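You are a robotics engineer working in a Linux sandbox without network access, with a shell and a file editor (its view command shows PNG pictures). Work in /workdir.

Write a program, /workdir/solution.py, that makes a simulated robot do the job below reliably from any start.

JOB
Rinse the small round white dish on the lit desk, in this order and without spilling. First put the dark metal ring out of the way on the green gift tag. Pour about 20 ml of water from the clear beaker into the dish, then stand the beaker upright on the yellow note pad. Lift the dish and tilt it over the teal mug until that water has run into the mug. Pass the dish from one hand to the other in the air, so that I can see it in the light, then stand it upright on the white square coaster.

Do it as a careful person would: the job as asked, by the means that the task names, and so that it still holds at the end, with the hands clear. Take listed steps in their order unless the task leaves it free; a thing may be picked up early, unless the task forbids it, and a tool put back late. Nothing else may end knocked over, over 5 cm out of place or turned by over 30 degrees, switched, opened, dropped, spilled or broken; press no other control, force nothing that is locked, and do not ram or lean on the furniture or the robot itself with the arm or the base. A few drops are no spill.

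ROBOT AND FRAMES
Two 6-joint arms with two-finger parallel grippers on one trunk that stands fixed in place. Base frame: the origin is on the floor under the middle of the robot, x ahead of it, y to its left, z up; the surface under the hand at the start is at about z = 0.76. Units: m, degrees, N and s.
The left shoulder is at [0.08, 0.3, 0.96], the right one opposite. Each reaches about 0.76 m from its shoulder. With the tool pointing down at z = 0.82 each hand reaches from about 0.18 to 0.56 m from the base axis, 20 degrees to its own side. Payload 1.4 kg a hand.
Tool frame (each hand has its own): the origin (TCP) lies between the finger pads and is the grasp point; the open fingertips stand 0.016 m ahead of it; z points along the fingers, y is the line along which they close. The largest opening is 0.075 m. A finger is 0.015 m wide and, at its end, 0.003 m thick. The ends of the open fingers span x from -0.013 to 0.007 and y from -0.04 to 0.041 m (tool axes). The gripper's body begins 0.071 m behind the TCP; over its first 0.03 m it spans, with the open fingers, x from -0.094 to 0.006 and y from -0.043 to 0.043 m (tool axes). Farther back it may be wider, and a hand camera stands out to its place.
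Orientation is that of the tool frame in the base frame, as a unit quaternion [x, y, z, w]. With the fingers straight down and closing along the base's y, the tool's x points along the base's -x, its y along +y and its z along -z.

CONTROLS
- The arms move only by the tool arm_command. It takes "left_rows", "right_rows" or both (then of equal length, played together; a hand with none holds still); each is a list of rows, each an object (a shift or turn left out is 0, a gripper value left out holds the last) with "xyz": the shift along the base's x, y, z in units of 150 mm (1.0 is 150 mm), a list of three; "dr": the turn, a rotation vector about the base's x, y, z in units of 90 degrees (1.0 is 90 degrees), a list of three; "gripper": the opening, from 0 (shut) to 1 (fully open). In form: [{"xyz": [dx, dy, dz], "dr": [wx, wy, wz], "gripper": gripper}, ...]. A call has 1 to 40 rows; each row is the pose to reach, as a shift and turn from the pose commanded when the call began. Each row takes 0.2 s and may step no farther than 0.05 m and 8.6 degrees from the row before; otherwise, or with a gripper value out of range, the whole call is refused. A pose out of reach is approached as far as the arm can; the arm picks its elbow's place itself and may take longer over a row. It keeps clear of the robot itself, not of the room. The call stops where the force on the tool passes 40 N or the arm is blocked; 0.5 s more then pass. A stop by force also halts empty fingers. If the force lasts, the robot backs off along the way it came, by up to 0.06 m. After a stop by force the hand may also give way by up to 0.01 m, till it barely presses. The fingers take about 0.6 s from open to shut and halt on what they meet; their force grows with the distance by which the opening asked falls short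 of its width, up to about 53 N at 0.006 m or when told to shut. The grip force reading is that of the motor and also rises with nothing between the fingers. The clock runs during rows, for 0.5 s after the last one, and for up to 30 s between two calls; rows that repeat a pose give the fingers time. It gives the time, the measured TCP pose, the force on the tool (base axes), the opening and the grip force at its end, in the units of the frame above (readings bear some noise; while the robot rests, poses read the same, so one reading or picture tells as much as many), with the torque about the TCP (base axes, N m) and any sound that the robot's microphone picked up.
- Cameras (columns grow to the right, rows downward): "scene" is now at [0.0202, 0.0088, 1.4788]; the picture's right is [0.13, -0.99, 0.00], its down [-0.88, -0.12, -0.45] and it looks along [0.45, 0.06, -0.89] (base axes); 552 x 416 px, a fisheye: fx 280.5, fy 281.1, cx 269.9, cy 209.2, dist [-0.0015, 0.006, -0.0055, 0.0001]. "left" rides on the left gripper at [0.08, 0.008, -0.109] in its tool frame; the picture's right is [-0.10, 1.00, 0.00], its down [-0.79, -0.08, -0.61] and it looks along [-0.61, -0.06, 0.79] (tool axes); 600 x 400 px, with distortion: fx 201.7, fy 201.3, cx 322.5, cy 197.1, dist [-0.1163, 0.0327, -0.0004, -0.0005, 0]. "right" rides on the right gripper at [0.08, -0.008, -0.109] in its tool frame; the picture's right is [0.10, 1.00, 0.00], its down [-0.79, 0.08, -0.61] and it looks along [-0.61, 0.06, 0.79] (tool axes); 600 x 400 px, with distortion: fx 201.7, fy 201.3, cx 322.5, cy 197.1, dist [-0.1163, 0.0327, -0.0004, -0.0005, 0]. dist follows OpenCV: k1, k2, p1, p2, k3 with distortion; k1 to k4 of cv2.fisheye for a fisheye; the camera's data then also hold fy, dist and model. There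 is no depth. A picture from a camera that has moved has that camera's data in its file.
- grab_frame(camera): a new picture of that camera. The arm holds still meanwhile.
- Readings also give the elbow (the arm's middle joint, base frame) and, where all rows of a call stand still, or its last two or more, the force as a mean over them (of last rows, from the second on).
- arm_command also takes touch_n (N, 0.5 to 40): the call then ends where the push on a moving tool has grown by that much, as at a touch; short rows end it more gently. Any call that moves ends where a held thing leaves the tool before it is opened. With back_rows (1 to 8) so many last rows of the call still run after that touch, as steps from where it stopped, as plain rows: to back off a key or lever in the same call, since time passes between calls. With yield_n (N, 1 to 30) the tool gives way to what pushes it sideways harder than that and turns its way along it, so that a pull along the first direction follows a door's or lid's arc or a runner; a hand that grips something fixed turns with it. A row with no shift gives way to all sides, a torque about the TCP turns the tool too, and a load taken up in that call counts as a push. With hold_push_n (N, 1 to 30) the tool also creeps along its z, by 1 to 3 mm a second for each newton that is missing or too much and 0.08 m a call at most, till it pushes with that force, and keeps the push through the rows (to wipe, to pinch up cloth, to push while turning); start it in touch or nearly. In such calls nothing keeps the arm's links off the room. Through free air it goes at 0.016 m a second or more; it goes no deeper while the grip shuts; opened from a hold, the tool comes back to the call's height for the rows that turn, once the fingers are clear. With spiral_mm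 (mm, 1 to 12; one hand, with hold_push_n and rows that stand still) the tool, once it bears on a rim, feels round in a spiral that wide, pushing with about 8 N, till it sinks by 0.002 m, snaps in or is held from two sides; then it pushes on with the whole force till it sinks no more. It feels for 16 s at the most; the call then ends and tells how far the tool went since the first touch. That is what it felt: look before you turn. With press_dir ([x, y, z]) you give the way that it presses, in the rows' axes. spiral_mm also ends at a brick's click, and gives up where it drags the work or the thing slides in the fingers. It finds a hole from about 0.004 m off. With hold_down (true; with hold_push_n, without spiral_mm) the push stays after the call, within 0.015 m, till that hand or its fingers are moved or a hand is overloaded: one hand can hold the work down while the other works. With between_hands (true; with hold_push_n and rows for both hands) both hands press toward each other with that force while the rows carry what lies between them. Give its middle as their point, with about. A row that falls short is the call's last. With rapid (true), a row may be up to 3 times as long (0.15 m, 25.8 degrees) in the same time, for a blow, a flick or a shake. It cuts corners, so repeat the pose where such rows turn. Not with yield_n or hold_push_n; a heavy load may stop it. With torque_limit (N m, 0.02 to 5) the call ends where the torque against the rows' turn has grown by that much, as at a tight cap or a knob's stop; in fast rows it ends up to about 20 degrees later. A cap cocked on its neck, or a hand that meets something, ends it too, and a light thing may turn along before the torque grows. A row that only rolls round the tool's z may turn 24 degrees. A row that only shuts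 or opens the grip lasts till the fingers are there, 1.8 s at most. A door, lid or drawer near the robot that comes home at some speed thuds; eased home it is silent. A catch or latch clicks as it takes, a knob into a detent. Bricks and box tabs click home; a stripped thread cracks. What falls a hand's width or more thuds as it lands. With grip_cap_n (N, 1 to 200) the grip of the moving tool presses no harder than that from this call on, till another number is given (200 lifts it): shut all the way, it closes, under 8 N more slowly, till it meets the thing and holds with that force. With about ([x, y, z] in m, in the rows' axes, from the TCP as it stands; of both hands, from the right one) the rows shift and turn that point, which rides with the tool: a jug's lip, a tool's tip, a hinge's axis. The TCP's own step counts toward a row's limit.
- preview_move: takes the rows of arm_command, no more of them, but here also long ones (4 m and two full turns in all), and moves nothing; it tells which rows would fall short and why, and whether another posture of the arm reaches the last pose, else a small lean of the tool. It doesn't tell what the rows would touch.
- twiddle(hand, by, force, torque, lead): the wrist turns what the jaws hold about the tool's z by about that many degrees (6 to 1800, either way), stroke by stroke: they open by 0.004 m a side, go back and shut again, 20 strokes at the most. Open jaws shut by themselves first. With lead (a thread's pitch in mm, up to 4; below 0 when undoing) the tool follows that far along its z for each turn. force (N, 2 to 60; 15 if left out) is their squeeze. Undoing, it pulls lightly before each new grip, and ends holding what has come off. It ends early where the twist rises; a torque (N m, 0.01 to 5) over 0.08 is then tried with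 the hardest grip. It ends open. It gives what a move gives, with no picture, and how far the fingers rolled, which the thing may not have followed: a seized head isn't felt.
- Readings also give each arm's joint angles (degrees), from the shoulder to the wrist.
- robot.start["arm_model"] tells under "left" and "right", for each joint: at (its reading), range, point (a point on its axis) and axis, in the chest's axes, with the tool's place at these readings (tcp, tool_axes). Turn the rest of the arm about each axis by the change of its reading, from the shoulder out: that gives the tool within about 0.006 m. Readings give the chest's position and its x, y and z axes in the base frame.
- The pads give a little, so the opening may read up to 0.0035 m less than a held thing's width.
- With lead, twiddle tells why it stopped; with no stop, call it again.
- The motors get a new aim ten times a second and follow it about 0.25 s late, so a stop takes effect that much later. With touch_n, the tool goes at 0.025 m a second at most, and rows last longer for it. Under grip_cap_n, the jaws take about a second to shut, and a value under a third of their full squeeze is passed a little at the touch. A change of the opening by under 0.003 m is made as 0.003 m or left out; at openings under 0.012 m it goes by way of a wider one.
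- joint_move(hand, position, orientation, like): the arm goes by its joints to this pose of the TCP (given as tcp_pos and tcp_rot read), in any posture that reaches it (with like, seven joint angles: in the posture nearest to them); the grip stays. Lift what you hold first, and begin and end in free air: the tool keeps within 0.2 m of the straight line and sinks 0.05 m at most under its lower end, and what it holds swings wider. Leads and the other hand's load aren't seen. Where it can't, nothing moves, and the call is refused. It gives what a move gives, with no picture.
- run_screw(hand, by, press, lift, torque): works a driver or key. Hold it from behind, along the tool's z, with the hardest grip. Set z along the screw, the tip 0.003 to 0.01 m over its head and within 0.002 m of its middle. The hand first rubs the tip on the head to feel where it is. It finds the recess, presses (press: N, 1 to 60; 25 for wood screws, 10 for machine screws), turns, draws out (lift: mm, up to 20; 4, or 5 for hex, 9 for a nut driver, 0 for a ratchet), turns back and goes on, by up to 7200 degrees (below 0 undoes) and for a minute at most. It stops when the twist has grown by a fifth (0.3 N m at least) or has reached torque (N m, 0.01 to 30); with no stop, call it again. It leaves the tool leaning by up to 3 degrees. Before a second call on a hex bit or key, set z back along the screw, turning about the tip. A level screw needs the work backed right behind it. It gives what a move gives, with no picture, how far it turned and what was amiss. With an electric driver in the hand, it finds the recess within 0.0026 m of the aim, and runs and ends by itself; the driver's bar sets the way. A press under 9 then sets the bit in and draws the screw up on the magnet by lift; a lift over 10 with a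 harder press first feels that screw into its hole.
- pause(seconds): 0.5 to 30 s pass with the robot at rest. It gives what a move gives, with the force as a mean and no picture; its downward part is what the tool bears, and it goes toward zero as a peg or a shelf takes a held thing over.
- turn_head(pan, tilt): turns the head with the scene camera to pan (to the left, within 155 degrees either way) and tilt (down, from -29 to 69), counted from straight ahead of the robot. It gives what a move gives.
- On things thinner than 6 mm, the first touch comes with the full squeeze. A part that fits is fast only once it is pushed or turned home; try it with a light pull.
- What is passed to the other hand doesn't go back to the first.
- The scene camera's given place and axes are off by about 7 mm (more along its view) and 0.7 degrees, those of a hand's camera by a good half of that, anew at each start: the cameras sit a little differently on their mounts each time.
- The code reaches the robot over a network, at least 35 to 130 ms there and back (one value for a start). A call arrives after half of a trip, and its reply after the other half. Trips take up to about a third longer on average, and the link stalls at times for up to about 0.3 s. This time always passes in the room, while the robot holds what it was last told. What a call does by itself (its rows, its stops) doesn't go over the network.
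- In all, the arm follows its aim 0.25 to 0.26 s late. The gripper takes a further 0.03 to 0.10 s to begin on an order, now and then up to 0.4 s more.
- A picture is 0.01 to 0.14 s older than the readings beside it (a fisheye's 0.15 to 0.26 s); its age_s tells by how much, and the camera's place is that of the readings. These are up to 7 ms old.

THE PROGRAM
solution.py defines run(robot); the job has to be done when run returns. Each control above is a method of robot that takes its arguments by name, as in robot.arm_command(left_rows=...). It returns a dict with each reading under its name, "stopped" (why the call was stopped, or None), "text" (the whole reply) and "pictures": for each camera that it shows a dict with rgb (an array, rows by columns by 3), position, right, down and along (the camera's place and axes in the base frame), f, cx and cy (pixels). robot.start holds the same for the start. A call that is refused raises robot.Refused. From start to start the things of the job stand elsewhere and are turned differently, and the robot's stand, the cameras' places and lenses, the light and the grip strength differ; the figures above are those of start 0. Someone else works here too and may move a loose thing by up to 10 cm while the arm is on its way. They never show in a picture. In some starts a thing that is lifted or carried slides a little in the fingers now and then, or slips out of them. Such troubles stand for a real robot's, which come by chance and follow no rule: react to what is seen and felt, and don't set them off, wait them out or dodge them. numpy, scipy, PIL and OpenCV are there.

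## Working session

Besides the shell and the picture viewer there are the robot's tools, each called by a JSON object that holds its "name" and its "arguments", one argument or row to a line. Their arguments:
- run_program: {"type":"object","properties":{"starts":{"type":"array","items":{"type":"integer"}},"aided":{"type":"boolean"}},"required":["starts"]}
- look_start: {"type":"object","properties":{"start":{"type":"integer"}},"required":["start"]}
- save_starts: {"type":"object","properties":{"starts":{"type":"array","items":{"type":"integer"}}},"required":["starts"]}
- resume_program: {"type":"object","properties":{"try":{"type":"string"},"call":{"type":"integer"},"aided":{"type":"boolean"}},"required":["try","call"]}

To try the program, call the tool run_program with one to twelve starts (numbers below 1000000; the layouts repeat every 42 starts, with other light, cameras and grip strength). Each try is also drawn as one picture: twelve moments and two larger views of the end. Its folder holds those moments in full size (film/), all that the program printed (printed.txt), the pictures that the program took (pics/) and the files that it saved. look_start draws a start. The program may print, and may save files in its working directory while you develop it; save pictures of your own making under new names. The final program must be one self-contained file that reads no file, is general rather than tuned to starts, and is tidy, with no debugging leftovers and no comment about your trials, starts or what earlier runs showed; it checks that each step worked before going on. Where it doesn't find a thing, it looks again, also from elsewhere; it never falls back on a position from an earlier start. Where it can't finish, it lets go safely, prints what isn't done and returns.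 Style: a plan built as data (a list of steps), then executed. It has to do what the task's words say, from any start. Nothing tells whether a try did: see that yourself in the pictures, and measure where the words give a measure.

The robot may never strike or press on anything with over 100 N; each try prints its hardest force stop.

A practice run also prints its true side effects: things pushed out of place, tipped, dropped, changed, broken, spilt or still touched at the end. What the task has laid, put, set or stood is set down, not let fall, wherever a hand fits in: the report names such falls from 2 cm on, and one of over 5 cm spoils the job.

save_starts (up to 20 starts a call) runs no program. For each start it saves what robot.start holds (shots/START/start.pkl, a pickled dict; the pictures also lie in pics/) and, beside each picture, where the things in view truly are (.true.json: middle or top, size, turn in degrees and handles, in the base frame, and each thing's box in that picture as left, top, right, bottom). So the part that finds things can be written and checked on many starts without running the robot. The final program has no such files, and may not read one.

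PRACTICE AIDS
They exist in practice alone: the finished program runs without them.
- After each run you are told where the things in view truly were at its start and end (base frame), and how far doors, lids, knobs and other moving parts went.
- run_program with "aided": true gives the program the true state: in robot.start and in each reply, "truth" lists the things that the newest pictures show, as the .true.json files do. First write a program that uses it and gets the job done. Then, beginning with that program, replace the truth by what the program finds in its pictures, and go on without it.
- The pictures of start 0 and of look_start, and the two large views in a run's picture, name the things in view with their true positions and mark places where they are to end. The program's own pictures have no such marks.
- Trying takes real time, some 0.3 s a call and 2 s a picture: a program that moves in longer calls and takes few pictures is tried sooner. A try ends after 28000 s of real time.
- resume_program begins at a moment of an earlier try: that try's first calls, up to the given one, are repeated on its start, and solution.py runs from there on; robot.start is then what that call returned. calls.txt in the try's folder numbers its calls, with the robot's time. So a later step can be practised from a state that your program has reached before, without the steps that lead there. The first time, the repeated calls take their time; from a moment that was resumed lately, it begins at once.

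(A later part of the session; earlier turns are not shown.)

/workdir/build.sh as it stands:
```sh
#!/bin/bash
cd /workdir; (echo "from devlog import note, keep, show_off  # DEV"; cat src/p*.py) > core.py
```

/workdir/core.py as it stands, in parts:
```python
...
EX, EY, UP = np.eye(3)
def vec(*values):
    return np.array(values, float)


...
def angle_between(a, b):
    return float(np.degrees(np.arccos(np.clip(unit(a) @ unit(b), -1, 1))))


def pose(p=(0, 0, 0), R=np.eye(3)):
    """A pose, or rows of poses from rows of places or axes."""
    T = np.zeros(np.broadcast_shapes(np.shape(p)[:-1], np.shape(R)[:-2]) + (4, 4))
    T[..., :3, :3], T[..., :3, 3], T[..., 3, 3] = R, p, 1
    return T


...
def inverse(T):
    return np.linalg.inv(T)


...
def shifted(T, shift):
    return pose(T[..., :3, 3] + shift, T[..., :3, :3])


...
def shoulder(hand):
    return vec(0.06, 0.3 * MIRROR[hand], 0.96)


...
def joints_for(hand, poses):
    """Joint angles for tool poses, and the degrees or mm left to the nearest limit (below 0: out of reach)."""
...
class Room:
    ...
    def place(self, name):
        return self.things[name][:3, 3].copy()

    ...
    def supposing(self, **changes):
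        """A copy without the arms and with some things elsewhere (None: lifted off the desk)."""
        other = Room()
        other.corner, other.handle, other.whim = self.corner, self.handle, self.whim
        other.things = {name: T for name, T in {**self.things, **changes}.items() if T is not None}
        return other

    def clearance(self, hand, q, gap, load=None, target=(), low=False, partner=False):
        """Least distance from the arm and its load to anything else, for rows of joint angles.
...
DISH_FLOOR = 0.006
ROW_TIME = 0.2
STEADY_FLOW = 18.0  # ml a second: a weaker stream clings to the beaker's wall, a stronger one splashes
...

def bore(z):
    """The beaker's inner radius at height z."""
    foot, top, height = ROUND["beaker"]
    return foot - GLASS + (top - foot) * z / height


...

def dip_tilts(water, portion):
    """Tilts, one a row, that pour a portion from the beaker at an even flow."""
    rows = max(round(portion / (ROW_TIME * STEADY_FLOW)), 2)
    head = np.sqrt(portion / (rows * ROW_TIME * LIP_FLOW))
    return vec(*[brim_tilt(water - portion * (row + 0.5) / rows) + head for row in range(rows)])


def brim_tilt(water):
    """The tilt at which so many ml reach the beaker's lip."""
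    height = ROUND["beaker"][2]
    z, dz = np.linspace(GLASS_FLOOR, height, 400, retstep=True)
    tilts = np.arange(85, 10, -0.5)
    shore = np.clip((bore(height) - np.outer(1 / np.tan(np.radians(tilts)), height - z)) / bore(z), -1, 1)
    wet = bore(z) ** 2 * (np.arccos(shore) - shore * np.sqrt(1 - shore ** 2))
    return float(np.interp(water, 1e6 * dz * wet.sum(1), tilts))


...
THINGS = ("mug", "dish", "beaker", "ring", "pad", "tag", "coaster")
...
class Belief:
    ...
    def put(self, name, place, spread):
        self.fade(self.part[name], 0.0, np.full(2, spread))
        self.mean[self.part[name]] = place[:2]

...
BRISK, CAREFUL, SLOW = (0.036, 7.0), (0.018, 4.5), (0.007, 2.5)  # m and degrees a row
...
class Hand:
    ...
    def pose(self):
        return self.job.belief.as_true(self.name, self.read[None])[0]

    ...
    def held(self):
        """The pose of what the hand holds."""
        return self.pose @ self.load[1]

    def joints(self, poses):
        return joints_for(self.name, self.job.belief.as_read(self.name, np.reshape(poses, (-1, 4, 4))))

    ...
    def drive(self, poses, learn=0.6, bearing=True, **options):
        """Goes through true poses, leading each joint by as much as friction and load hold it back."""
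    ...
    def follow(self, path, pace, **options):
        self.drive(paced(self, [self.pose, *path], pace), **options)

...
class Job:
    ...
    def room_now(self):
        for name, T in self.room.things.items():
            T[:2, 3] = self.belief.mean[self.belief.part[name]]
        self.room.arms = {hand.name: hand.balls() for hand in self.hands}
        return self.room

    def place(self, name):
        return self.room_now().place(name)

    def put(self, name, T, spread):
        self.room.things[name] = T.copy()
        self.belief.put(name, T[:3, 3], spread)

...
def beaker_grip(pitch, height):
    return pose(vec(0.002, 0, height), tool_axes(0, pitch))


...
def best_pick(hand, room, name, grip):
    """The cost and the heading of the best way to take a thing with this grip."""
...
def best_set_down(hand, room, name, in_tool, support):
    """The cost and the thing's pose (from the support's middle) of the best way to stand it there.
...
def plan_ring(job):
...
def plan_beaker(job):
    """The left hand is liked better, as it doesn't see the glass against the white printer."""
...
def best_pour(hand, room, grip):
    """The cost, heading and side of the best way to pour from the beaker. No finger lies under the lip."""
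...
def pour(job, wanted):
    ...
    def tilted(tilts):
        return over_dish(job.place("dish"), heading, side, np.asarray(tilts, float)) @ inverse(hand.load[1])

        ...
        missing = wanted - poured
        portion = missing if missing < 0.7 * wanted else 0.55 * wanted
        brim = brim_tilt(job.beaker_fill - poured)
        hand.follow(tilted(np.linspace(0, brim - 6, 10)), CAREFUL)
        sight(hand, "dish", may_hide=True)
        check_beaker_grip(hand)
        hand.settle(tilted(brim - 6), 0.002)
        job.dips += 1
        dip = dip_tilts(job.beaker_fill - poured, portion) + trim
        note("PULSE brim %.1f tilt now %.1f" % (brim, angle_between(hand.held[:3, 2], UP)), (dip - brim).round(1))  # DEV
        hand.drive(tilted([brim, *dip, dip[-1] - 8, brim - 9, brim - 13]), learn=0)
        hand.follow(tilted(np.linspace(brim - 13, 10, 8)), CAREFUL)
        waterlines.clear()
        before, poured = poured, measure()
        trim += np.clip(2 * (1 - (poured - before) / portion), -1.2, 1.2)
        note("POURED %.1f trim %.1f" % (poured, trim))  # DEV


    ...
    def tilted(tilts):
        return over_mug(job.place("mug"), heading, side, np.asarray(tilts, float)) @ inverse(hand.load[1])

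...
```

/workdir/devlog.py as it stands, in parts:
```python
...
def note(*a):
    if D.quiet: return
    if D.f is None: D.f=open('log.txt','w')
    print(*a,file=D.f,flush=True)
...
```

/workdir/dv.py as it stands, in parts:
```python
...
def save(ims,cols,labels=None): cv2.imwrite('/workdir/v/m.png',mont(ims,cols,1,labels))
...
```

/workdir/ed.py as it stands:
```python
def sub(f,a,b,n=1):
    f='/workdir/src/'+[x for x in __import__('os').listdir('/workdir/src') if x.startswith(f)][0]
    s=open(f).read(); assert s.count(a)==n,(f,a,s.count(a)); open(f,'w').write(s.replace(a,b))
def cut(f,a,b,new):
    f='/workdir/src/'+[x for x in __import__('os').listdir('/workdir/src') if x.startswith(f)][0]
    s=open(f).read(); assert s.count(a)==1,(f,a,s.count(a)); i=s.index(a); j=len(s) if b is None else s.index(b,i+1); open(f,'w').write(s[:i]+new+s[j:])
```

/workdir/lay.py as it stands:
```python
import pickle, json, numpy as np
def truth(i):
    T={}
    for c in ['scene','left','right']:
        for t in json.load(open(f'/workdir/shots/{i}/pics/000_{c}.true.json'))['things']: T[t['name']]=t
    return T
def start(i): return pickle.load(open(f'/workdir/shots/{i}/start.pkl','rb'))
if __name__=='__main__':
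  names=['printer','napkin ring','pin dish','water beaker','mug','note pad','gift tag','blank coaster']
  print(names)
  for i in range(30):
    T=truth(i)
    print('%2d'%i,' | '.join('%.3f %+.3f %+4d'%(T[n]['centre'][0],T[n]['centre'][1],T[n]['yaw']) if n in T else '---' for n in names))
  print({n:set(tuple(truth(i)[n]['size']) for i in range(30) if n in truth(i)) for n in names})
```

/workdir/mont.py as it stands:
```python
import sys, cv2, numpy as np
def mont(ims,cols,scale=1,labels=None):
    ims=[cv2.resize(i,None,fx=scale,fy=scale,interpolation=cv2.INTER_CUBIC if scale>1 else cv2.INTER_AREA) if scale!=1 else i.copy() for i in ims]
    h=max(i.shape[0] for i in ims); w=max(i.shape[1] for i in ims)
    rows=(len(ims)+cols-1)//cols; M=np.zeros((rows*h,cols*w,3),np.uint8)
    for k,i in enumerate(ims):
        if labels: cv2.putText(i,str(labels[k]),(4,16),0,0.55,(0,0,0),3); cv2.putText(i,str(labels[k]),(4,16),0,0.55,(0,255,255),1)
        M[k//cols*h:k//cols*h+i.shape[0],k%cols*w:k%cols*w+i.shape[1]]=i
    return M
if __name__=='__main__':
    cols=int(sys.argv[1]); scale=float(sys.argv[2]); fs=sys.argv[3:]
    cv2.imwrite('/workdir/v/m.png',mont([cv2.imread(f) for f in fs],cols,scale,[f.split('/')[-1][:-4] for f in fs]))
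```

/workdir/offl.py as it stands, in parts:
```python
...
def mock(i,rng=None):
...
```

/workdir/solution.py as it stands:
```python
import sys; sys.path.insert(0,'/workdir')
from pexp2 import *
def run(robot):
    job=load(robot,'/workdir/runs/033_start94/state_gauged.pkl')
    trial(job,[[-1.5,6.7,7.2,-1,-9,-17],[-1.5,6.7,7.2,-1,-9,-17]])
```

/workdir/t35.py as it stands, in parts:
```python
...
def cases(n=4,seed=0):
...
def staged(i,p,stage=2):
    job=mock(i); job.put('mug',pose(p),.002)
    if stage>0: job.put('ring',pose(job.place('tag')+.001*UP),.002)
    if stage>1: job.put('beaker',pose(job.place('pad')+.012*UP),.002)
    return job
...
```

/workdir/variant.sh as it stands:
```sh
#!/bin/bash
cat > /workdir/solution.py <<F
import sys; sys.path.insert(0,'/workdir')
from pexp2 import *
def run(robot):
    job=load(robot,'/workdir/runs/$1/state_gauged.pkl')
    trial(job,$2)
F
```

{"name": "resume_program", "arguments": {
  "try": "033_start94",
  "call": 59
}}

```text
start 94: the program ran to its end; ended at 156 s after 23 calls; force stops 0; side effects: beaker is still touched; picture: runs/034_start94/film.png
truly, at the start (base frame, m): napkin ring middle [0.47, -0.02, 0.773], turned -90.0 degrees; gift tag middle [0.676, 0.054, 0.761], turned 160.0 degrees; water beaker middle [0.466, 0.072, 0.815], turned -94.0 degrees; pin dish middle [0.47, -0.02, 0.773], turned -90.0 degrees; note pad middle [0.588, 0.073, 0.766], turned -83.0 degrees; mug middle [0.456, -0.161, 0.807], turned 57.0 degrees; blank coaster middle [0.635, -0.109, 0.762], turned -63.0 degrees; copy paper stack middle [0.587, 0.31, 0.776], turned -90.0 degrees; bookplate middle [0.55, -0.45, 0.761], turned -94.0 degrees; desk light switch middle [0.638, -0.208, 0.866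], slid to 0.012 (shut 0.0, open 0.012); printer power button middle [0.68, 0.445, 0.912], slid to -0.0 (shut 0.0, open 0.002); stapler head middle [0.518, -0.59, 0.808], turned to -0.0 degrees (shut 0.0, open 12.0); desk top drawer middle [0.597, 0.173, 0.663], slid to 0.0 (shut 0.0, open 0.368); stapler middle [0.52, -0.59, 0.78], turned -90.0 degrees; folded glasses middle [0.48, 0.61, 0.781], turned -140.0 degrees; printer middle [0.661, 0.31, 0.834], turned -90.0 degrees
truly, at the end (base frame, m): napkin ring middle [0.678, 0.053, 0.77], turned -145.0 degrees; gift tag middle [0.676, 0.054, 0.761], turned 160.0 degrees; water beaker middle [0.451, 0.272, 0.929], turned -70.0 degrees; pin dish middle [0.47, -0.019, 0.773], turned -90.0 degrees; note pad middle [0.588, 0.073, 0.766], turned -83.0 degrees; mug middle [0.456, -0.161, 0.807], turned 57.0 degrees; blank coaster middle [0.635, -0.109, 0.762], turned -63.0 degrees; copy paper stack middle [0.587, 0.31, 0.776], turned -90.0 degrees; desk light switch middle [0.638, -0.208, 0.866], slid to 0.012 (shut 0.0, open 0.012); printer middle [0.661, 0.31, 0.834], turned -90.0 degrees; desk top drawer middle [0.597, 0.173, 0.663], slid to 0.0 (shut 0.0, open 0.368); printer toner lid middle [0.808, 0.31, 0.914], turned to -0.0 degrees (shut 0.0, open 80.0); folded glasses middle [0.48, 0.61, 0.781], turned -140.0 degrees; packing tape roll middle [0.63, 0.315, 1.317], turned -90.0 degrees; card case middle [0.67, 0.24, 1.311], turned -90.0 degrees
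truly, parts that move: desk light switch slides from 0 (shut) to 12 (open) mm: 12 at the start, 12 to 12 on the way, 12 at the end; printer power button slides from 0 (shut) to 2 (open) mm: -0 at the start, -0 to -0 on the way, -0 at the end; stapler head turns from 0 (shut) to 12 (open) degrees: -0 at the start, -0 to -0 on the way, -0 at the end; desk top drawer slides from 0 (shut) to 368 (open) mm: 0 at the start, 0 to 0 on the way, 0 at the end; computer power button slides from 0 (shut) to 2 (open) mm: -0 at the start, -0 to -0 on the way, -0 at the end; printer test page button slides from 0 (shut) to 2 (open) mm: -0 at the start, -0 to -0 on the way, -0 at the end; desk middle drawer slides from 0 (shut) to 368 (open) mm: 0 at the start, 0 to 0 on the way, 0 at the end; printer toner lid turns from 0 (shut) to 80 (open) degrees: -0 at the start, -0 to -0 on the way, -0 at the end
['13.5/12.0', '25.6/24.5']
```

```bash
cd /workdir && ./variant.sh 033_start94 "[[0,5.2,5.7,6.3,-1.7,-9,-13],[0,5.6,6.2,-1.8,-9,-13]],ahead=.012"
```

```text
(no output)
```

{"name": "resume_program", "arguments": {
  "try": "033_start94",
  "call": 59
}}

```text
start 94: the program ran to its end; ended at 153 s after 22 calls; force stops 0; side effects: beaker is still touched; picture: runs/035_start94/film.png
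truly, at the start (base frame, m): napkin ring middle [0.47, -0.02, 0.773], turned -90.0 degrees; gift tag middle [0.676, 0.054, 0.761], turned 160.0 degrees; water beaker middle [0.466, 0.072, 0.815], turned -94.0 degrees; pin dish middle [0.47, -0.02, 0.773], turned -90.0 degrees; note pad middle [0.588, 0.073, 0.766], turned -83.0 degrees; mug middle [0.456, -0.161, 0.807], turned 57.0 degrees; blank coaster middle [0.635, -0.109, 0.762], turned -63.0 degrees; copy paper stack middle [0.587, 0.31, 0.776], turned -90.0 degrees; bookplate middle [0.55, -0.45, 0.761], turned -94.0 degrees; desk light switch middle [0.638, -0.208, 0.866], slid to 0.012 (shut 0.0, open 0.012); printer power button middle [0.68, 0.445, 0.912], slid to -0.0 (shut 0.0, open 0.002); stapler head middle [0.518, -0.59, 0.808], turned to -0.0 degrees (shut 0.0, open 12.0); desk top drawer middle [0.597, 0.173, 0.663], slid to 0.0 (shut 0.0, open 0.368); stapler middle [0.52, -0.59, 0.78], turned -90.0 degrees; folded glasses middle [0.48, 0.61, 0.781], turned -140.0 degrees; printer middle [0.661, 0.31, 0.834], turned -90.0 degrees
truly, at the end (base frame, m): napkin ring middle [0.678, 0.053, 0.77], turned -145.0 degrees; gift tag middle [0.676, 0.054, 0.761], turned 160.0 degrees; water beaker middle [0.452, 0.272, 0.928], turned -70.0 degrees; pin dish middle [0.47, -0.019, 0.773], turned -90.0 degrees; note pad middle [0.588, 0.073, 0.766], turned -83.0 degrees; mug middle [0.456, -0.161, 0.807], turned 57.0 degrees; blank coaster middle [0.635, -0.109, 0.762], turned -63.0 degrees; copy paper stack middle [0.587, 0.31, 0.776], turned -90.0 degrees; desk light switch middle [0.638, -0.208, 0.866], slid to 0.012 (shut 0.0, open 0.012); printer middle [0.661, 0.31, 0.834], turned -90.0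 degrees; desk top drawer middle [0.597, 0.173, 0.663], slid to 0.0 (shut 0.0, open 0.368); printer toner lid middle [0.808, 0.31, 0.914], turned to -0.0 degrees (shut 0.0, open 80.0); folded glasses middle [0.48, 0.61, 0.781], turned -140.0 degrees; packing tape roll middle [0.63, 0.315, 1.317], turned -90.0 degrees; card case middle [0.67, 0.24, 1.311], turned -90.0 degrees
truly, parts that move: desk light switch slides from 0 (shut) to 12 (open) mm: 12 at the start, 12 to 12 on the way, 12 at the end; printer power button slides from 0 (shut) to 2 (open) mm: -0 at the start, -0 to -0 on the way, -0 at the end; stapler head turns from 0 (shut) to 12 (open) degrees: -0 at the start, -0 to -0 on the way, -0 at the end; desk top drawer slides from 0 (shut) to 368 (open) mm: 0 at the start, 0 to 0 on the way, 0 at the end; printer toner lid turns from 0 (shut) to 80 (open) degrees: -0 at the start, -0 to -0 on the way, -0 at the end; desk middle drawer slides from 0 (shut) to 368 (open) mm: 0 at the start, 0 to 0 on the way, 0 at the end; hole punch lever turns from 0 (shut) to 32 (open) degrees: -0 at the start, -0 to -0 on the way, -0 at the end
['12.0/10.8', '20.2/19.5']
```

```bash
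cd /workdir && ./variant.sh 033_start94 "[[5.5,6,6.3,-14,-22,-26],[6,6.5,-14,-22,-26]],rapid=True"; sed -n 1,3p src/p6*.py >/dev/null
```

```text
(no output)
```

```bash
cd /workdir && cat > tops.py <<'E'
from dv import *
import sys
ds=[glob.glob('runs/%03d_*'%int(a))[0] for a in sys.argv[1:]]
save([cv2.imread(d+'/top.png') for d in ds],4,None)
E
python tops.py 33 34 35
```

```text
(no output)
```

View /workdir/v/m.png

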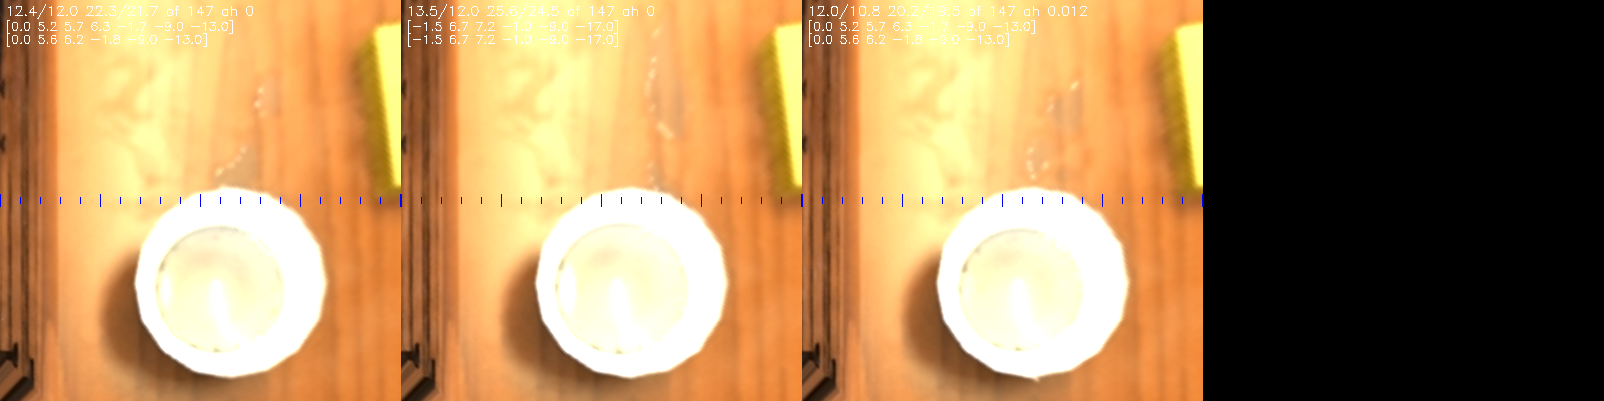

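```bash
cd /workdir && ./variant.sh 033_start94 "[[0,5.2,5.7,6.2,6.7,7.2,-1,-9,-13]]"
```

```text
(no output)
```

{"name": "resume_program", "arguments": {
  "try": "033_start94",
  "call": 59
}}

```text
start 94: the program ran to its end; ended at 137 s after 13 calls; force stops 0; side effects: beaker is still touched; picture: runs/036_start94/film.png
truly, at the start (base frame, m): napkin ring middle [0.47, -0.02, 0.773], turned -90.0 degrees; gift tag middle [0.676, 0.054, 0.761], turned 160.0 degrees; water beaker middle [0.466, 0.072, 0.815], turned -94.0 degrees; pin dish middle [0.47, -0.02, 0.773], turned -90.0 degrees; note pad middle [0.588, 0.073, 0.766], turned -83.0 degrees; mug middle [0.456, -0.161, 0.807], turned 57.0 degrees; blank coaster middle [0.635, -0.109, 0.762], turned -63.0 degrees; copy paper stack middle [0.587, 0.31, 0.776], turned -90.0 degrees; bookplate middle [0.55, -0.45, 0.761], turned -94.0 degrees; desk light switch middle [0.638, -0.208, 0.866], slid to 0.012 (shut 0.0, open 0.012); printer power button middle [0.68, 0.445, 0.912], slid to -0.0 (shut 0.0, open 0.002); stapler head middle [0.518, -0.59, 0.808], turned to -0.0 degrees (shut 0.0, open 12.0); desk top drawer middle [0.597, 0.173, 0.663], slid to 0.0 (shut 0.0, open 0.368); stapler middle [0.52, -0.59, 0.78], turned -90.0 degrees; folded glasses middle [0.48, 0.61, 0.781], turned -140.0 degrees; printer middle [0.661, 0.31, 0.834], turned -90.0 degrees
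truly, at the end (base frame, m): napkin ring middle [0.678, 0.053, 0.77], turned -145.0 degrees; gift tag middle [0.676, 0.054, 0.761], turned 160.0 degrees; water beaker middle [0.449, 0.273, 0.927], turned -70.0 degrees; pin dish middle [0.47, -0.019, 0.773], turned -90.0 degrees; note pad middle [0.588, 0.073, 0.766], turned -83.0 degrees; mug middle [0.456, -0.161, 0.807], turned 57.0 degrees; blank coaster middle [0.635, -0.109, 0.762], turned -63.0 degrees; copy paper stack middle [0.587, 0.31, 0.776], turned -90.0 degrees; desk light switch middle [0.638, -0.208, 0.866], slid to 0.012 (shut 0.0, open 0.012); printer middle [0.661, 0.31, 0.834], turned -90.0 degrees; desk top drawer middle [0.597, 0.173, 0.663], slid to 0.0 (shut 0.0, open 0.368); printer toner lid middle [0.808, 0.31, 0.914], turned to -0.0 degrees (shut 0.0, open 80.0); folded glasses middle [0.48, 0.61, 0.781], turned -140.0 degrees; packing tape roll middle [0.63, 0.315, 1.317], turned -90.0 degrees; card case middle [0.67, 0.24, 1.311], turned -90.0 degrees
truly, parts that move: desk light switch slides from 0 (shut) to 12 (open) mm: 12 at the start, 12 to 12 on the way, 12 at the end; printer power button slides from 0 (shut) to 2 (open) mm: -0 at the start, -0 to -0 on the way, -0 at the end; stapler head turns from 0 (shut) to 12 (open) degrees: -0 at the start, -0 to -0 on the way, -0 at the end; desk top drawer slides from 0 (shut) to 368 (open) mm: 0 at the start, 0 to 0 on the way, 0 at the end; printer toner lid turns from 0 (shut) to 80 (open) degrees: -0 at the start, -0 to -0 on the way, -0 at the end; desk middle drawer slides from 0 (shut) to 368 (open) mm: 0 at the start, 0 to 0 on the way, 0 at the end; hole punch lever turns from 0 (shut) to 32 (open) degrees: -0 at the start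, -0 to -0 on the way, -0 at the end
['18.7/18.0']
```

```bash
cd /workdir && ./variant.sh 033_start94 "[[0,5.2,5.7,6.3,-1.7,-9.7,-17.7,-25.7,-33.7,-41,-47,-51,-53],[0,5.6,6.2,-1.8,-9.7,-17.7,-25.7,-33.7,-41,-47,-51,-53]],ahead=.012"
```

```text
(no output)
```

{"name": "resume_program", "arguments": {
  "try": "033_start94",
  "call": 59
}}

```text
start 94: the program ran to its end; ended at 150 s after 20 calls; force stops 0; side effects: beaker is still touched; picture: runs/037_start94/film.png
truly, at the start (base frame, m): napkin ring middle [0.47, -0.02, 0.773], turned -90.0 degrees; gift tag middle [0.676, 0.054, 0.761], turned 160.0 degrees; water beaker middle [0.466, 0.072, 0.815], turned -94.0 degrees; pin dish middle [0.47, -0.02, 0.773], turned -90.0 degrees; note pad middle [0.588, 0.073, 0.766], turned -83.0 degrees; mug middle [0.456, -0.161, 0.807], turned 57.0 degrees; blank coaster middle [0.635, -0.109, 0.762], turned -63.0 degrees; copy paper stack middle [0.587, 0.31, 0.776], turned -90.0 degrees; bookplate middle [0.55, -0.45, 0.761], turned -94.0 degrees; desk light switch middle [0.638, -0.208, 0.866], slid to 0.012 (shut 0.0, open 0.012); printer power button middle [0.68, 0.445, 0.912], slid to -0.0 (shut 0.0, open 0.002); stapler head middle [0.518, -0.59, 0.808], turned to -0.0 degrees (shut 0.0, open 12.0); desk top drawer middle [0.597, 0.173, 0.663], slid to 0.0 (shut 0.0, open 0.368); stapler middle [0.52, -0.59, 0.78], turned -90.0 degrees; folded glasses middle [0.48, 0.61, 0.781], turned -140.0 degrees; printer middle [0.661, 0.31, 0.834], turned -90.0 degrees
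truly, at the end (base frame, m): napkin ring middle [0.678, 0.053, 0.77], turned -145.0 degrees; gift tag middle [0.676, 0.054, 0.761], turned 160.0 degrees; water beaker middle [0.451, 0.273, 0.928], turned -70.0 degrees; pin dish middle [0.47, -0.019, 0.773], turned -90.0 degrees; note pad middle [0.588, 0.073, 0.766], turned -83.0 degrees; mug middle [0.456, -0.161, 0.807], turned 57.0 degrees; blank coaster middle [0.635, -0.109, 0.762], turned -63.0 degrees; copy paper stack middle [0.587, 0.31, 0.776], turned -90.0 degrees; desk light switch middle [0.638, -0.208, 0.866], slid to 0.012 (shut 0.0, open 0.012); printer middle [0.661, 0.31, 0.834], turned -90.0 degrees; desk top drawer middle [0.597, 0.173, 0.663], slid to 0.0 (shut 0.0, open 0.368); printer toner lid middle [0.808, 0.31, 0.914], turned to -0.0 degrees (shut 0.0, open 80.0); folded glasses middle [0.48, 0.61, 0.781], turned -140.0 degrees; packing tape roll middle [0.63, 0.315, 1.317], turned -90.0 degrees; card case middle [0.67, 0.24, 1.311], turned -90.0 degrees
truly, parts that move: desk light switch slides from 0 (shut) to 12 (open) mm: 12 at the start, 12 to 12 on the way, 12 at the end; printer power button slides from 0 (shut) to 2 (open) mm: -0 at the start, -0 to -0 on the way, -0 at the end; stapler head turns from 0 (shut) to 12 (open) degrees: -0 at the start, -0 to -0 on the way, -0 at the end; desk top drawer slides from 0 (shut) to 368 (open) mm: 0 at the start, 0 to 0 on the way, 0 at the end; printer toner lid turns from 0 (shut) to 80 (open) degrees: -0 at the start, -0 to -0 on the way, -0 at the end; desk middle drawer slides from 0 (shut) to 368 (open) mm: 0 at the start, 0 to 0 on the way, 0 at the end; hole punch lever turns from 0 (shut) to 32 (open) degrees: -0 at the start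, -0 to -0 on the way, -0 at the end
['11.7/10.4', '21.7/21.1']
```

```bash
cd /workdir && ./variant.sh 033_start94 "[[-4,-1,2.5,5,5.7,5.2,1.5,-3,-7,-11,-13],[-4,-1,2.5,5.2,5.7,2,-2.5,-7,-11,-13]]"
```

```text
(no output)
```

{"name": "resume_program", "arguments": {
  "try": "033_start94",
  "call": 59
}}

```text
start 94: the program ran to its end; ended at 156 s after 23 calls; force stops 0; side effects: beaker is still touched; picture: runs/038_start94/film.png
truly, at the start (base frame, m): napkin ring middle [0.47, -0.02, 0.773], turned -90.0 degrees; gift tag middle [0.676, 0.054, 0.761], turned 160.0 degrees; water beaker middle [0.466, 0.072, 0.815], turned -94.0 degrees; pin dish middle [0.47, -0.02, 0.773], turned -90.0 degrees; note pad middle [0.588, 0.073, 0.766], turned -83.0 degrees; mug middle [0.456, -0.161, 0.807], turned 57.0 degrees; blank coaster middle [0.635, -0.109, 0.762], turned -63.0 degrees; copy paper stack middle [0.587, 0.31, 0.776], turned -90.0 degrees; bookplate middle [0.55, -0.45, 0.761], turned -94.0 degrees; desk light switch middle [0.638, -0.208, 0.866], slid to 0.012 (shut 0.0, open 0.012); printer power button middle [0.68, 0.445, 0.912], slid to -0.0 (shut 0.0, open 0.002); stapler head middle [0.518, -0.59, 0.808], turned to -0.0 degrees (shut 0.0, open 12.0); desk top drawer middle [0.597, 0.173, 0.663], slid to 0.0 (shut 0.0, open 0.368); stapler middle [0.52, -0.59, 0.78], turned -90.0 degrees; folded glasses middle [0.48, 0.61, 0.781], turned -140.0 degrees; printer middle [0.661, 0.31, 0.834], turned -90.0 degrees
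truly, at the end (base frame, m): napkin ring middle [0.678, 0.053, 0.77], turned -145.0 degrees; gift tag middle [0.676, 0.054, 0.761], turned 160.0 degrees; water beaker middle [0.45, 0.272, 0.927], turned -70.0 degrees; pin dish middle [0.47, -0.019, 0.773], turned -90.0 degrees; note pad middle [0.588, 0.073, 0.766], turned -83.0 degrees; mug middle [0.456, -0.161, 0.807], turned 57.0 degrees; blank coaster middle [0.635, -0.109, 0.762], turned -63.0 degrees; copy paper stack middle [0.587, 0.31, 0.776], turned -90.0 degrees; desk light switch middle [0.638, -0.208, 0.866], slid to 0.012 (shut 0.0, open 0.012); printer middle [0.661, 0.31, 0.834], turned -90.0 degrees; desk top drawer middle [0.597, 0.173, 0.663], slid to 0.0 (shut 0.0, open 0.368); printer toner lid middle [0.808, 0.31, 0.914], turned to -0.0 degrees (shut 0.0, open 80.0); folded glasses middle [0.48, 0.61, 0.781], turned -140.0 degrees; packing tape roll middle [0.63, 0.315, 1.317], turned -90.0 degrees; card case middle [0.67, 0.24, 1.311], turned -90.0 degrees
truly, parts that move: desk light switch slides from 0 (shut) to 12 (open) mm: 12 at the start, 12 to 12 on the way, 12 at the end; printer power button slides from 0 (shut) to 2 (open) mm: -0 at the start, -0 to -0 on the way, -0 at the end; stapler head turns from 0 (shut) to 12 (open) degrees: -0 at the start, -0 to -0 on the way, -0 at the end; desk top drawer slides from 0 (shut) to 368 (open) mm: 0 at the start, 0 to 0 on the way, 0 at the end; printer toner lid turns from 0 (shut) to 80 (open) degrees: -0 at the start, -0 to -0 on the way, -0 at the end; desk middle drawer slides from 0 (shut) to 368 (open) mm: 0 at the start, 0 to 0 on the way, 0 at the end; hole punch lever turns from 0 (shut) to 32 (open) degrees: -0 at the start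, -0 to -0 on the way, -0 at the end
['10.2/10.0', '18.1/18.5']
```

```bash
cd /workdir && python tops.py 36 37 38;  cat v/mc0.txt v/mc1.txt | wc -l; cat v/mc0.txt v/mc1.txt | awk '/FAIL/ || $(NF-1)>7 || $(NF-5)>6 || $(NF-9)>6'
```

```text
120
 2 [0.152 0.13 ] | ring left    1.5 | beaker left    1.8 | dish right   8.2 35s
 2 [0.168 0.12 ] | ring left    1.6 | beaker left    1.8 | dish right   8.9 29s
22 [0.15  0.095] | ring left    0.9 | beaker left   11.2 | dish right   2.1 12s
22 [0.036 0.128] | ring left    1.2 | beaker left   13.2 | dish left    1.9 5s
24 [0.127 0.057] | ring left    4.3 | beaker left    1.8 | dish left    7.2 24s
29 [0.115 0.102] | ring left    1.4 | beaker left    1.7 | dish left    8.5 10s
29 [0.152 0.093] | ring right   0.9 | beaker left    1.7 | dish left    9.2 13s
18 [0.04  0.096] | ring right   7.0 | beaker left    2.3 | dish left    2.6 9s
18 [0.05  0.104] | ring right  10.6 | beaker left    2.3 | dish left    3.4 10s
22 [0.132 0.035] | ring right   0.6 | beaker left   11.2 | dish right   2.2 5s
22 [0.15  0.111] | ring left    0.9 | beaker left   11.2 | dish right   2.2 13s
```

View /workdir/v/m.png

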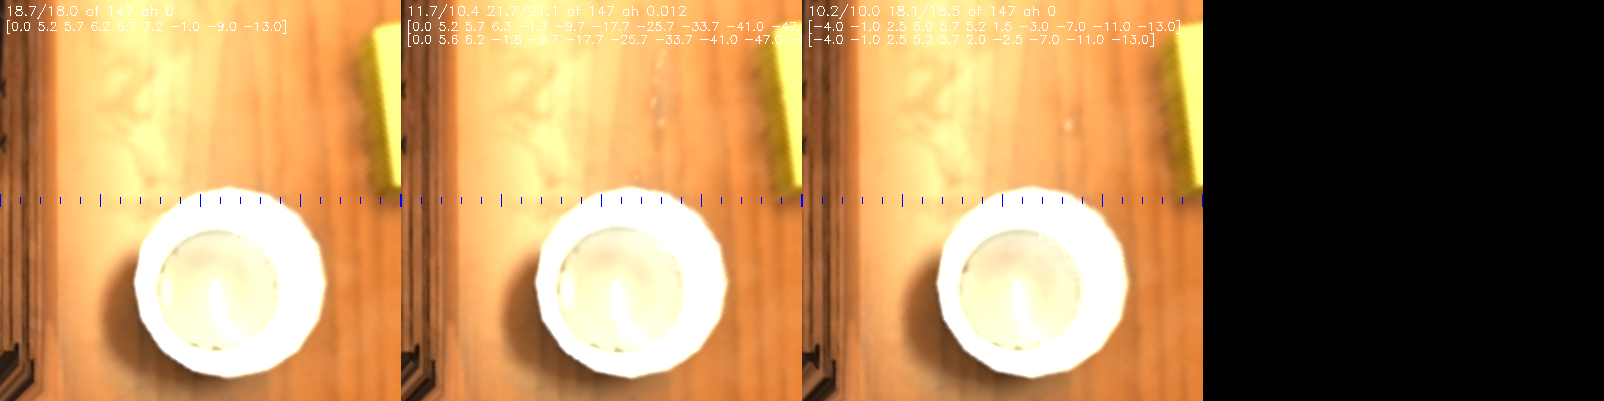

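```bash
cd /workdir && cat > t41.py <<'E'
from dv import *
from scipy.optimize import least_squares
W=np.linspace(90,170,17); B=np.array([brim_tilt(w) for w in W]); br=lambda w:np.interp(w,W,B)
def sim(w0,prof,k,off,tau,p=2):
    t=np.r_[-6,prof,[prof[-1]]*3]+br(w0); ts=np.interp(np.arange(0,len(t)-1,.05),np.arange(len(t)),t); x=ts[0]; w=w0
    for c in ts:
        x+=(c-x)*min(1,.01/tau); w-=.01*k*25*(max(x+off-br(w),0)/5)**p
    return w0-w
D=[(147,[0,5.2,5.7,6.3,-1.7,-9,-13],11.7),(135,[0,5.6,6.2,-1.8,-9,-13],9.7),(147,[-1.5,6.7,7.2,-1,-9,-17],12.7),(134,[-1.5,6.7,7.2,-1,-9,-17],12.3),(147,[0,5.2,5.7,6.2,6.7,7.2,-1,-9,-13],18.4),(147,[-4,-1,2.5,5,5.7,5.2,1.5,-3,-7,-11,-13],10.1),(137,[-4,-1,2.5,5.2,5.7,2,-2.5,-7,-11,-13],8.2)]
for tau in(.01,.05,.1):
  for p in(1.5,2,2.5):
    r=least_squares(lambda x:[sim(w,pr,x[0],x[1],tau,p)-m for w,pr,m in D],[.75,0]); print(tau,p,r.x.round(2),r.fun.round(1))
r=least_squares(lambda x:[sim(w,pr,x[0],0,.01,2)-m for w,pr,m in D],[.75]); print(r.x,r.fun.round(1))
E
python t41.py
```

```text
0.01 1.5 [ 3.58 -2.71] [-0.1 -1.1 -0.1  0.4  1.  -0.2 -0.3]
0.01 2 [ 2.88 -1.94] [-0.2 -1.1 -0.1  0.4  0.9 -0.1 -0.2]
0.01 2.5 [ 2.07 -1.17] [-0.3 -1.1 -0.   0.4  0.8  0.  -0.2]
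0.05 1.5 [ 4.63 -2.91] [-0.1 -1.3 -0.   0.4  1.1 -0.2 -0.4]
0.05 2 [ 3.99 -2.24] [-0.2 -1.3 -0.   0.4  1.  -0.1 -0.3]
0.05 2.5 [ 3.05 -1.57] [-0.3 -1.3 -0.   0.4  1.   0.  -0.2]
0.1 1.5 [12.06 -3.46] [ 0.  -1.8  0.2  0.7  1.4 -0.3 -0.6]
0.1 2 [13.51 -3.07] [-0.  -1.8  0.2  0.6  1.4 -0.2 -0.6]
0.1 2.5 [13.36 -2.67] [-0.1 -1.9  0.2  0.6  1.4 -0.1 -0.6]
[0.9851] [ 0.  -1.2 -1.6 -1.2  1.3  1.3  0.8]
```

```bash
cd /workdir && cat >> t41.py <<'E'
S=np.array([-9.7,-6.7,-3.2,-.7,0,-.5,-4.2,-8.7,-12.7,-16.7])
for par in((2.88,-1.94,.01,2),(2.07,-1.17,.01,2.5),(.985,0,.01,2)):
  for w in(115,160): print(par,w,[round(sim(w,S+pk,*par),1) for pk in(3,3.5,4,4.5,5,5.5,6,6.5,7,7.5)])
E
python t41.py | tail -6
```

```text
(2.88, -1.94, 0.01, 2) 115 [np.float64(0.6), np.float64(1.6), np.float64(3.0), np.float64(4.7), np.float64(6.8), np.float64(9.0), np.float64(11.5), np.float64(14.1), np.float64(16.8), np.float64(19.7)]
(2.88, -1.94, 0.01, 2) 160 [np.float64(0.6), np.float64(1.6), np.float64(3.0), np.float64(4.7), np.float64(6.7), np.float64(8.9), np.float64(11.4), np.float64(14.0), np.float64(16.7), np.float64(19.6)]
(2.07, -1.17, 0.01, 2.5) 115 [np.float64(1.0), np.float64(2.0), np.float64(3.3), np.float64(5.0), np.float64(6.9), np.float64(9.1), np.float64(11.6), np.float64(14.1), np.float64(16.9), np.float64(19.7)]
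(2.07, -1.17, 0.01, 2.5) 160 [np.float64(1.0), np.float64(2.0), np.float64(3.3), np.float64(4.9), np.float64(6.9), np.float64(9.0), np.float64(11.4), np.float64(14.0), np.float64(16.8), np.float64(19.6)]
(0.985, 0, 0.01, 2) 115 [np.float64(2.9), np.float64(4.1), np.float64(5.5), np.float64(7.0), np.float64(8.7), np.float64(10.6), np.float64(12.6), np.float64(14.7), np.float64(16.9), np.float64(19.3)]
(0.985, 0, 0.01, 2) 160 [np.float64(2.9), np.float64(4.1), np.float64(5.4), np.float64(7.0), np.float64(8.7), np.float64(10.5), np.float64(12.5), np.float64(14.6), np.float64(16.9), np.float64(19.2)]
```

```bash
cd /workdir && python - <<'E'
from ed import *
cut('p5','ROW_TIME = 0.2','\n\ndef bore(','''DIP = vec(-9.7, -6.7, -3.2, -0.7, 0, -0.5, -4.2, -8.7, -12.7, -16.7, -19)  # degrees from the deepest tilt, one a row
''')
cut('p5','def dip_tilts(','def brim_tilt(','''def head_for(portion):
    """The degrees past the brim at which one dip of the beaker pours so many ml."""
    return 2 + 1.17 * np.sqrt(max(portion, 0))


''')
cut('p9','        dip = dip_tilts(','        waterlines.clear()','''        dip = brim + head_for(portion) + trim + DIP
        note("PULSE brim %.1f tilt now %.1f" % (brim, angle_between(hand.held[:3, 2], UP)), (dip[4:5] - brim).round(1))  # DEV
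        hand.drive(tilted(dip), learn=0)
        hand.follow(tilted(np.linspace(dip[-1], 10, 8)), CAREFUL)
''')
sub('p9','trim += np.clip(2 * (1 - (poured - before) / portion), -1.2, 1.2)','trim += np.clip(0.8 * (head_for(portion) - head_for(poured - before)), -1.5, 1.5)')
E
./build.sh; grep -n "ROW_TIME\|STEADY\|LIP_FLOW" core.py; sed -n '/^LEVELS/,/^def bore/p' core.py; cat > t42.py <<'E'
from t35 import *
L=[]; core.note=lambda *a:L.append(a)
job=mock(22); job.put('ring',pose(job.place('tag')+.001*UP),.002)
print({n:(job.place(n)-job.room.corner).round(3).tolist() for n in THINGS})
plan_beaker(job)
for a in L: print(a)
for i,p in cases(4,1):
    if i==18:
        job=staged(i,p,0); L.clear(); plan_ring(job); print({n:(job.place(n)-job.room.corner)[:2].round(3).tolist() for n in THINGS},job.room.handle); print([a[1:4] for a in L])
E
python t42.py; grep "plan beaker" runs/028_start22/log.txt; awk '/===== 4/,/===== 5/' runs/028_start22/log.txt | grep -E "^path|SETB"
```

```text
LEVELS = np.arange(0.02, 0.08, 0.00025)
POOL_LEVELS = np.arange(0.009, 0.0245, 0.0002)
DISH_FLOOR = 0.006
DIP = vec(-9.7, -6.7, -3.2, -0.7, 0, -0.5, -4.2, -8.7, -12.7, -16.7, -19)  # degrees from the deepest tilt, one a row


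def bore(z):
{'mug': [0.09, 0.081, 0.76], 'dish': [0.073, 0.228, 0.76], 'beaker': [0.073, 0.368, 0.76], 'ring': [0.186, 0.299, 0.761], 'pad': [0.311, 0.333, 0.76], 'tag': [0.186, 0.299, 0.76], 'coaster': [0.225, 0.182, 0.76]}
('plan beaker', 'left', 28, 0.055, '1.97 10.01 0.10', np.float64(-23.702645950966243))
('plan beaker', 'left', 28, 0.065, '1.19 9.87 0.15', np.float64(-23.702645950966243))
('plan beaker', 'left', 33, 0.055, '2.24 16.33 0.20', np.float64(-23.702645950966243))
('plan beaker', 'left', 33, 0.065, '1.74 16.97 0.28', np.float64(-23.702645950966243))
('plan beaker', 'left', 38, 0.055, '4.12 inf 0.28', np.float64(-23.702645950966243))
('plan beaker', 'left', 38, 0.065, '2.29 inf 0.41', np.float64(-23.702645950966243))
('plan beaker', 'right', 28, 0.055, '1.88 inf inf', np.float64(45.690277197865086))
('plan beaker', 'right', 28, 0.065, '1.11 inf inf', np.float64(45.690277197865086))
('plan beaker', 'right', 33, 0.055, '2.21 inf 14.34', np.float64(45.690277197865086))
('plan beaker', 'right', 33, 0.065, '1.71 inf inf', np.float64(45.690277197865086))
('plan beaker', 'right', 38, 0.055, '4.11 inf 10.20', np.float64(45.690277197865086))
('plan beaker', 'right', 38, 0.065, '2.28 inf 8.37', np.float64(45.690277197865086))
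{'mug': [0.12, 0.102], 'dish': [0.073, 0.228], 'beaker': [0.03, 0.331], 'ring': [0.073, 0.228], 'pad': [0.168, 0.363], 'tag': [0.302, 0.219], 'coaster': [0.226, 0.106]} 88.0
[('left', 39, '1.39 inf'), ('left', 42, '1.38 14.32'), ('left', 46, '1.33 13.01'), ('left', 52, '1.38 14.66'), ('right', 39, '0.18 5.59'), ('right', 42, '0.22 5.08'), ('right', 46, '0.29 6.25'), ('right', 52, '0.43 7.46')]
{'mug': [0.04, 0.096], 'dish': [0.073, 0.228], 'beaker': [0.03, 0.331], 'ring': [0.073, 0.228], 'pad': [0.168, 0.363], 'tag': [0.302, 0.219], 'coaster': [0.226, 0.106]} 88.0
[('left', 39, '4.57 inf'), ('left', 42, '4.71 14.32'), ('left', 46, '4.57 13.01'), ('left', 52, '3.83 14.66'), ('right', 39, '4.51 3.18'), ('right', 42, '4.46 2.57'), ('right', 46, '4.56 3.04'), ('right', 52, '3.95 5.76')]
{'mug': [0.043, 0.085], 'dish': [0.073, 0.228], 'beaker': [0.03, 0.331], 'ring': [0.073, 0.228], 'pad': [0.168, 0.363], 'tag': [0.302, 0.219], 'coaster': [0.226, 0.106]} 88.0
[('left', 39, '2.04 inf'), ('left', 42, '2.04 14.32'), ('left', 46, '1.98 13.01'), ('left', 52, '1.78 14.66'), ('right', 39, '2.23 3.18'), ('right', 42, '2.17 2.57'), ('right', 46, '1.94 3.04'), ('right', 52, '2.15 5.76')]
{'mug': [0.05, 0.104], 'dish': [0.073, 0.228], 'beaker': [0.03, 0.331], 'ring': [0.073, 0.228], 'pad': [0.168, 0.363], 'tag': [0.302, 0.219], 'coaster': [0.226, 0.106]} 88.0
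[('left', 39, '5.59 inf'), ('left', 42, '7.51 14.32'), ('left', 46, 'inf 13.01'), ('left', 52, '11.52 14.66'), ('right', 39, '7.68 3.18'), ('right', 42, '8.00 2.57'), ('right', 46, '9.00 3.04'), ('right', 52, 'inf 5.76')]
plan beaker left 28 0.055 2.02 6.18 0.07 -33.9317808317829
plan beaker left 28 0.065 1.23 6.22 0.07 -33.9317808317829
plan beaker left 33 0.055 2.26 10.27 0.07 -23.9317808317829
plan beaker left 33 0.065 1.76 10.57 0.07 -23.9317808317829
plan beaker left 38 0.055 4.13 17.33 0.09 -23.9317808317829
plan beaker left 38 0.065 2.30 18.19 0.22 -23.9317808317829
plan beaker right 28 0.055 1.88 inf inf 45.78542196231441
plan beaker right 28 0.065 1.11 inf inf 45.78542196231441
plan beaker right 33 0.055 2.21 inf inf 45.78542196231441
plan beaker right 33 0.065 1.71 inf inf 45.78542196231441
plan beaker right 38 0.055 4.11 inf 9.34 45.78542196231441
plan beaker right 38 0.065 2.28 inf 10.08 45.78542196231441
path left free 0.034
path left free 0.044
path left free 0.031
path left free 0.021
path left free 0.021
```

```bash
cd /workdir && cat > t43.py <<'E'
from t35 import *
core.note=lambda *a:None
job=mock(22); job.put('ring',pose(job.place('tag')+.001*UP),.002); print(job.place('pad'))
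room=job.room_now().supposing(); lifted=room.supposing(beaker=None); h=job.left
for pitch,height in((28,.055),(28,.065),(24,.065),(21,.07),(20,.075),(16,.075)):
    g=beaker_grip(pitch,height); c,th=best_set_down(h,lifted,'beaker',inverse(g),'pad'); T=shifted(th,room.place('pad'))@g
    print(pitch,height,'pick %.1f put %.1f pour %.1f'%(best_pick(h,room,'beaker',g)[0],c,best_pour(h,lifted,g)[0]),'slack',h.joints(T)[1].round(1),(th[:2,3]*1000).round(),'free',lifted.clearance('left',joints_for('left',T)[0],.075,('beaker',inverse(g)),('pad',),True).round(3))
for n in('tag','pad','coaster'):
    P=np.array([mock(i).place(n) for i in range(30)]); d=np.minimum(*[np.linalg.norm((P-shoulder(s))[:,:2],axis=1) for s in HANDS]); print(n,np.sort(d)[-8:].round(3),np.sort(np.hypot(P[:,0],P[:,1]))[-5:].round(3))
E
python t43.py
```

```text
[0.708 0.085 0.76 ]
28 0.055 pick 2.0 put 10.0 pour 0.1 slack [10.5] [ 0. -7.] free [0.006]
28 0.065 pick 1.2 put 9.9 pour 0.1 slack [9.8] [ 0. -7.] free [0.006]
24 0.065 pick 0.9 put 5.6 pour 0.1 slack [12.6] [-1. -1.] free [0.006]
21 0.07 pick 0.7 put 7.1 pour 0.1 slack [19.1] [-1.  1.] free [0.003]
20 0.075 pick 0.7 put 5.1 pour 0.1 slack [20.] [-1. -0.] free [0.006]
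16 0.075 pick 0.6 put inf pour 0.1 slack [0.4] [1. 1.] free [-0.044]
tag [0.662 0.663 0.676 0.683 0.688 0.694 0.705 0.714] [0.697 0.698 0.7   0.711 0.715]
pad [0.557 0.557 0.557 0.575 0.58  0.585 0.596 0.683] [0.593 0.602 0.605 0.626 0.713]
coaster [0.655 0.657 0.658 0.66  0.674 0.682 0.714 0.716] [0.686 0.688 0.711 0.717 0.742]
```

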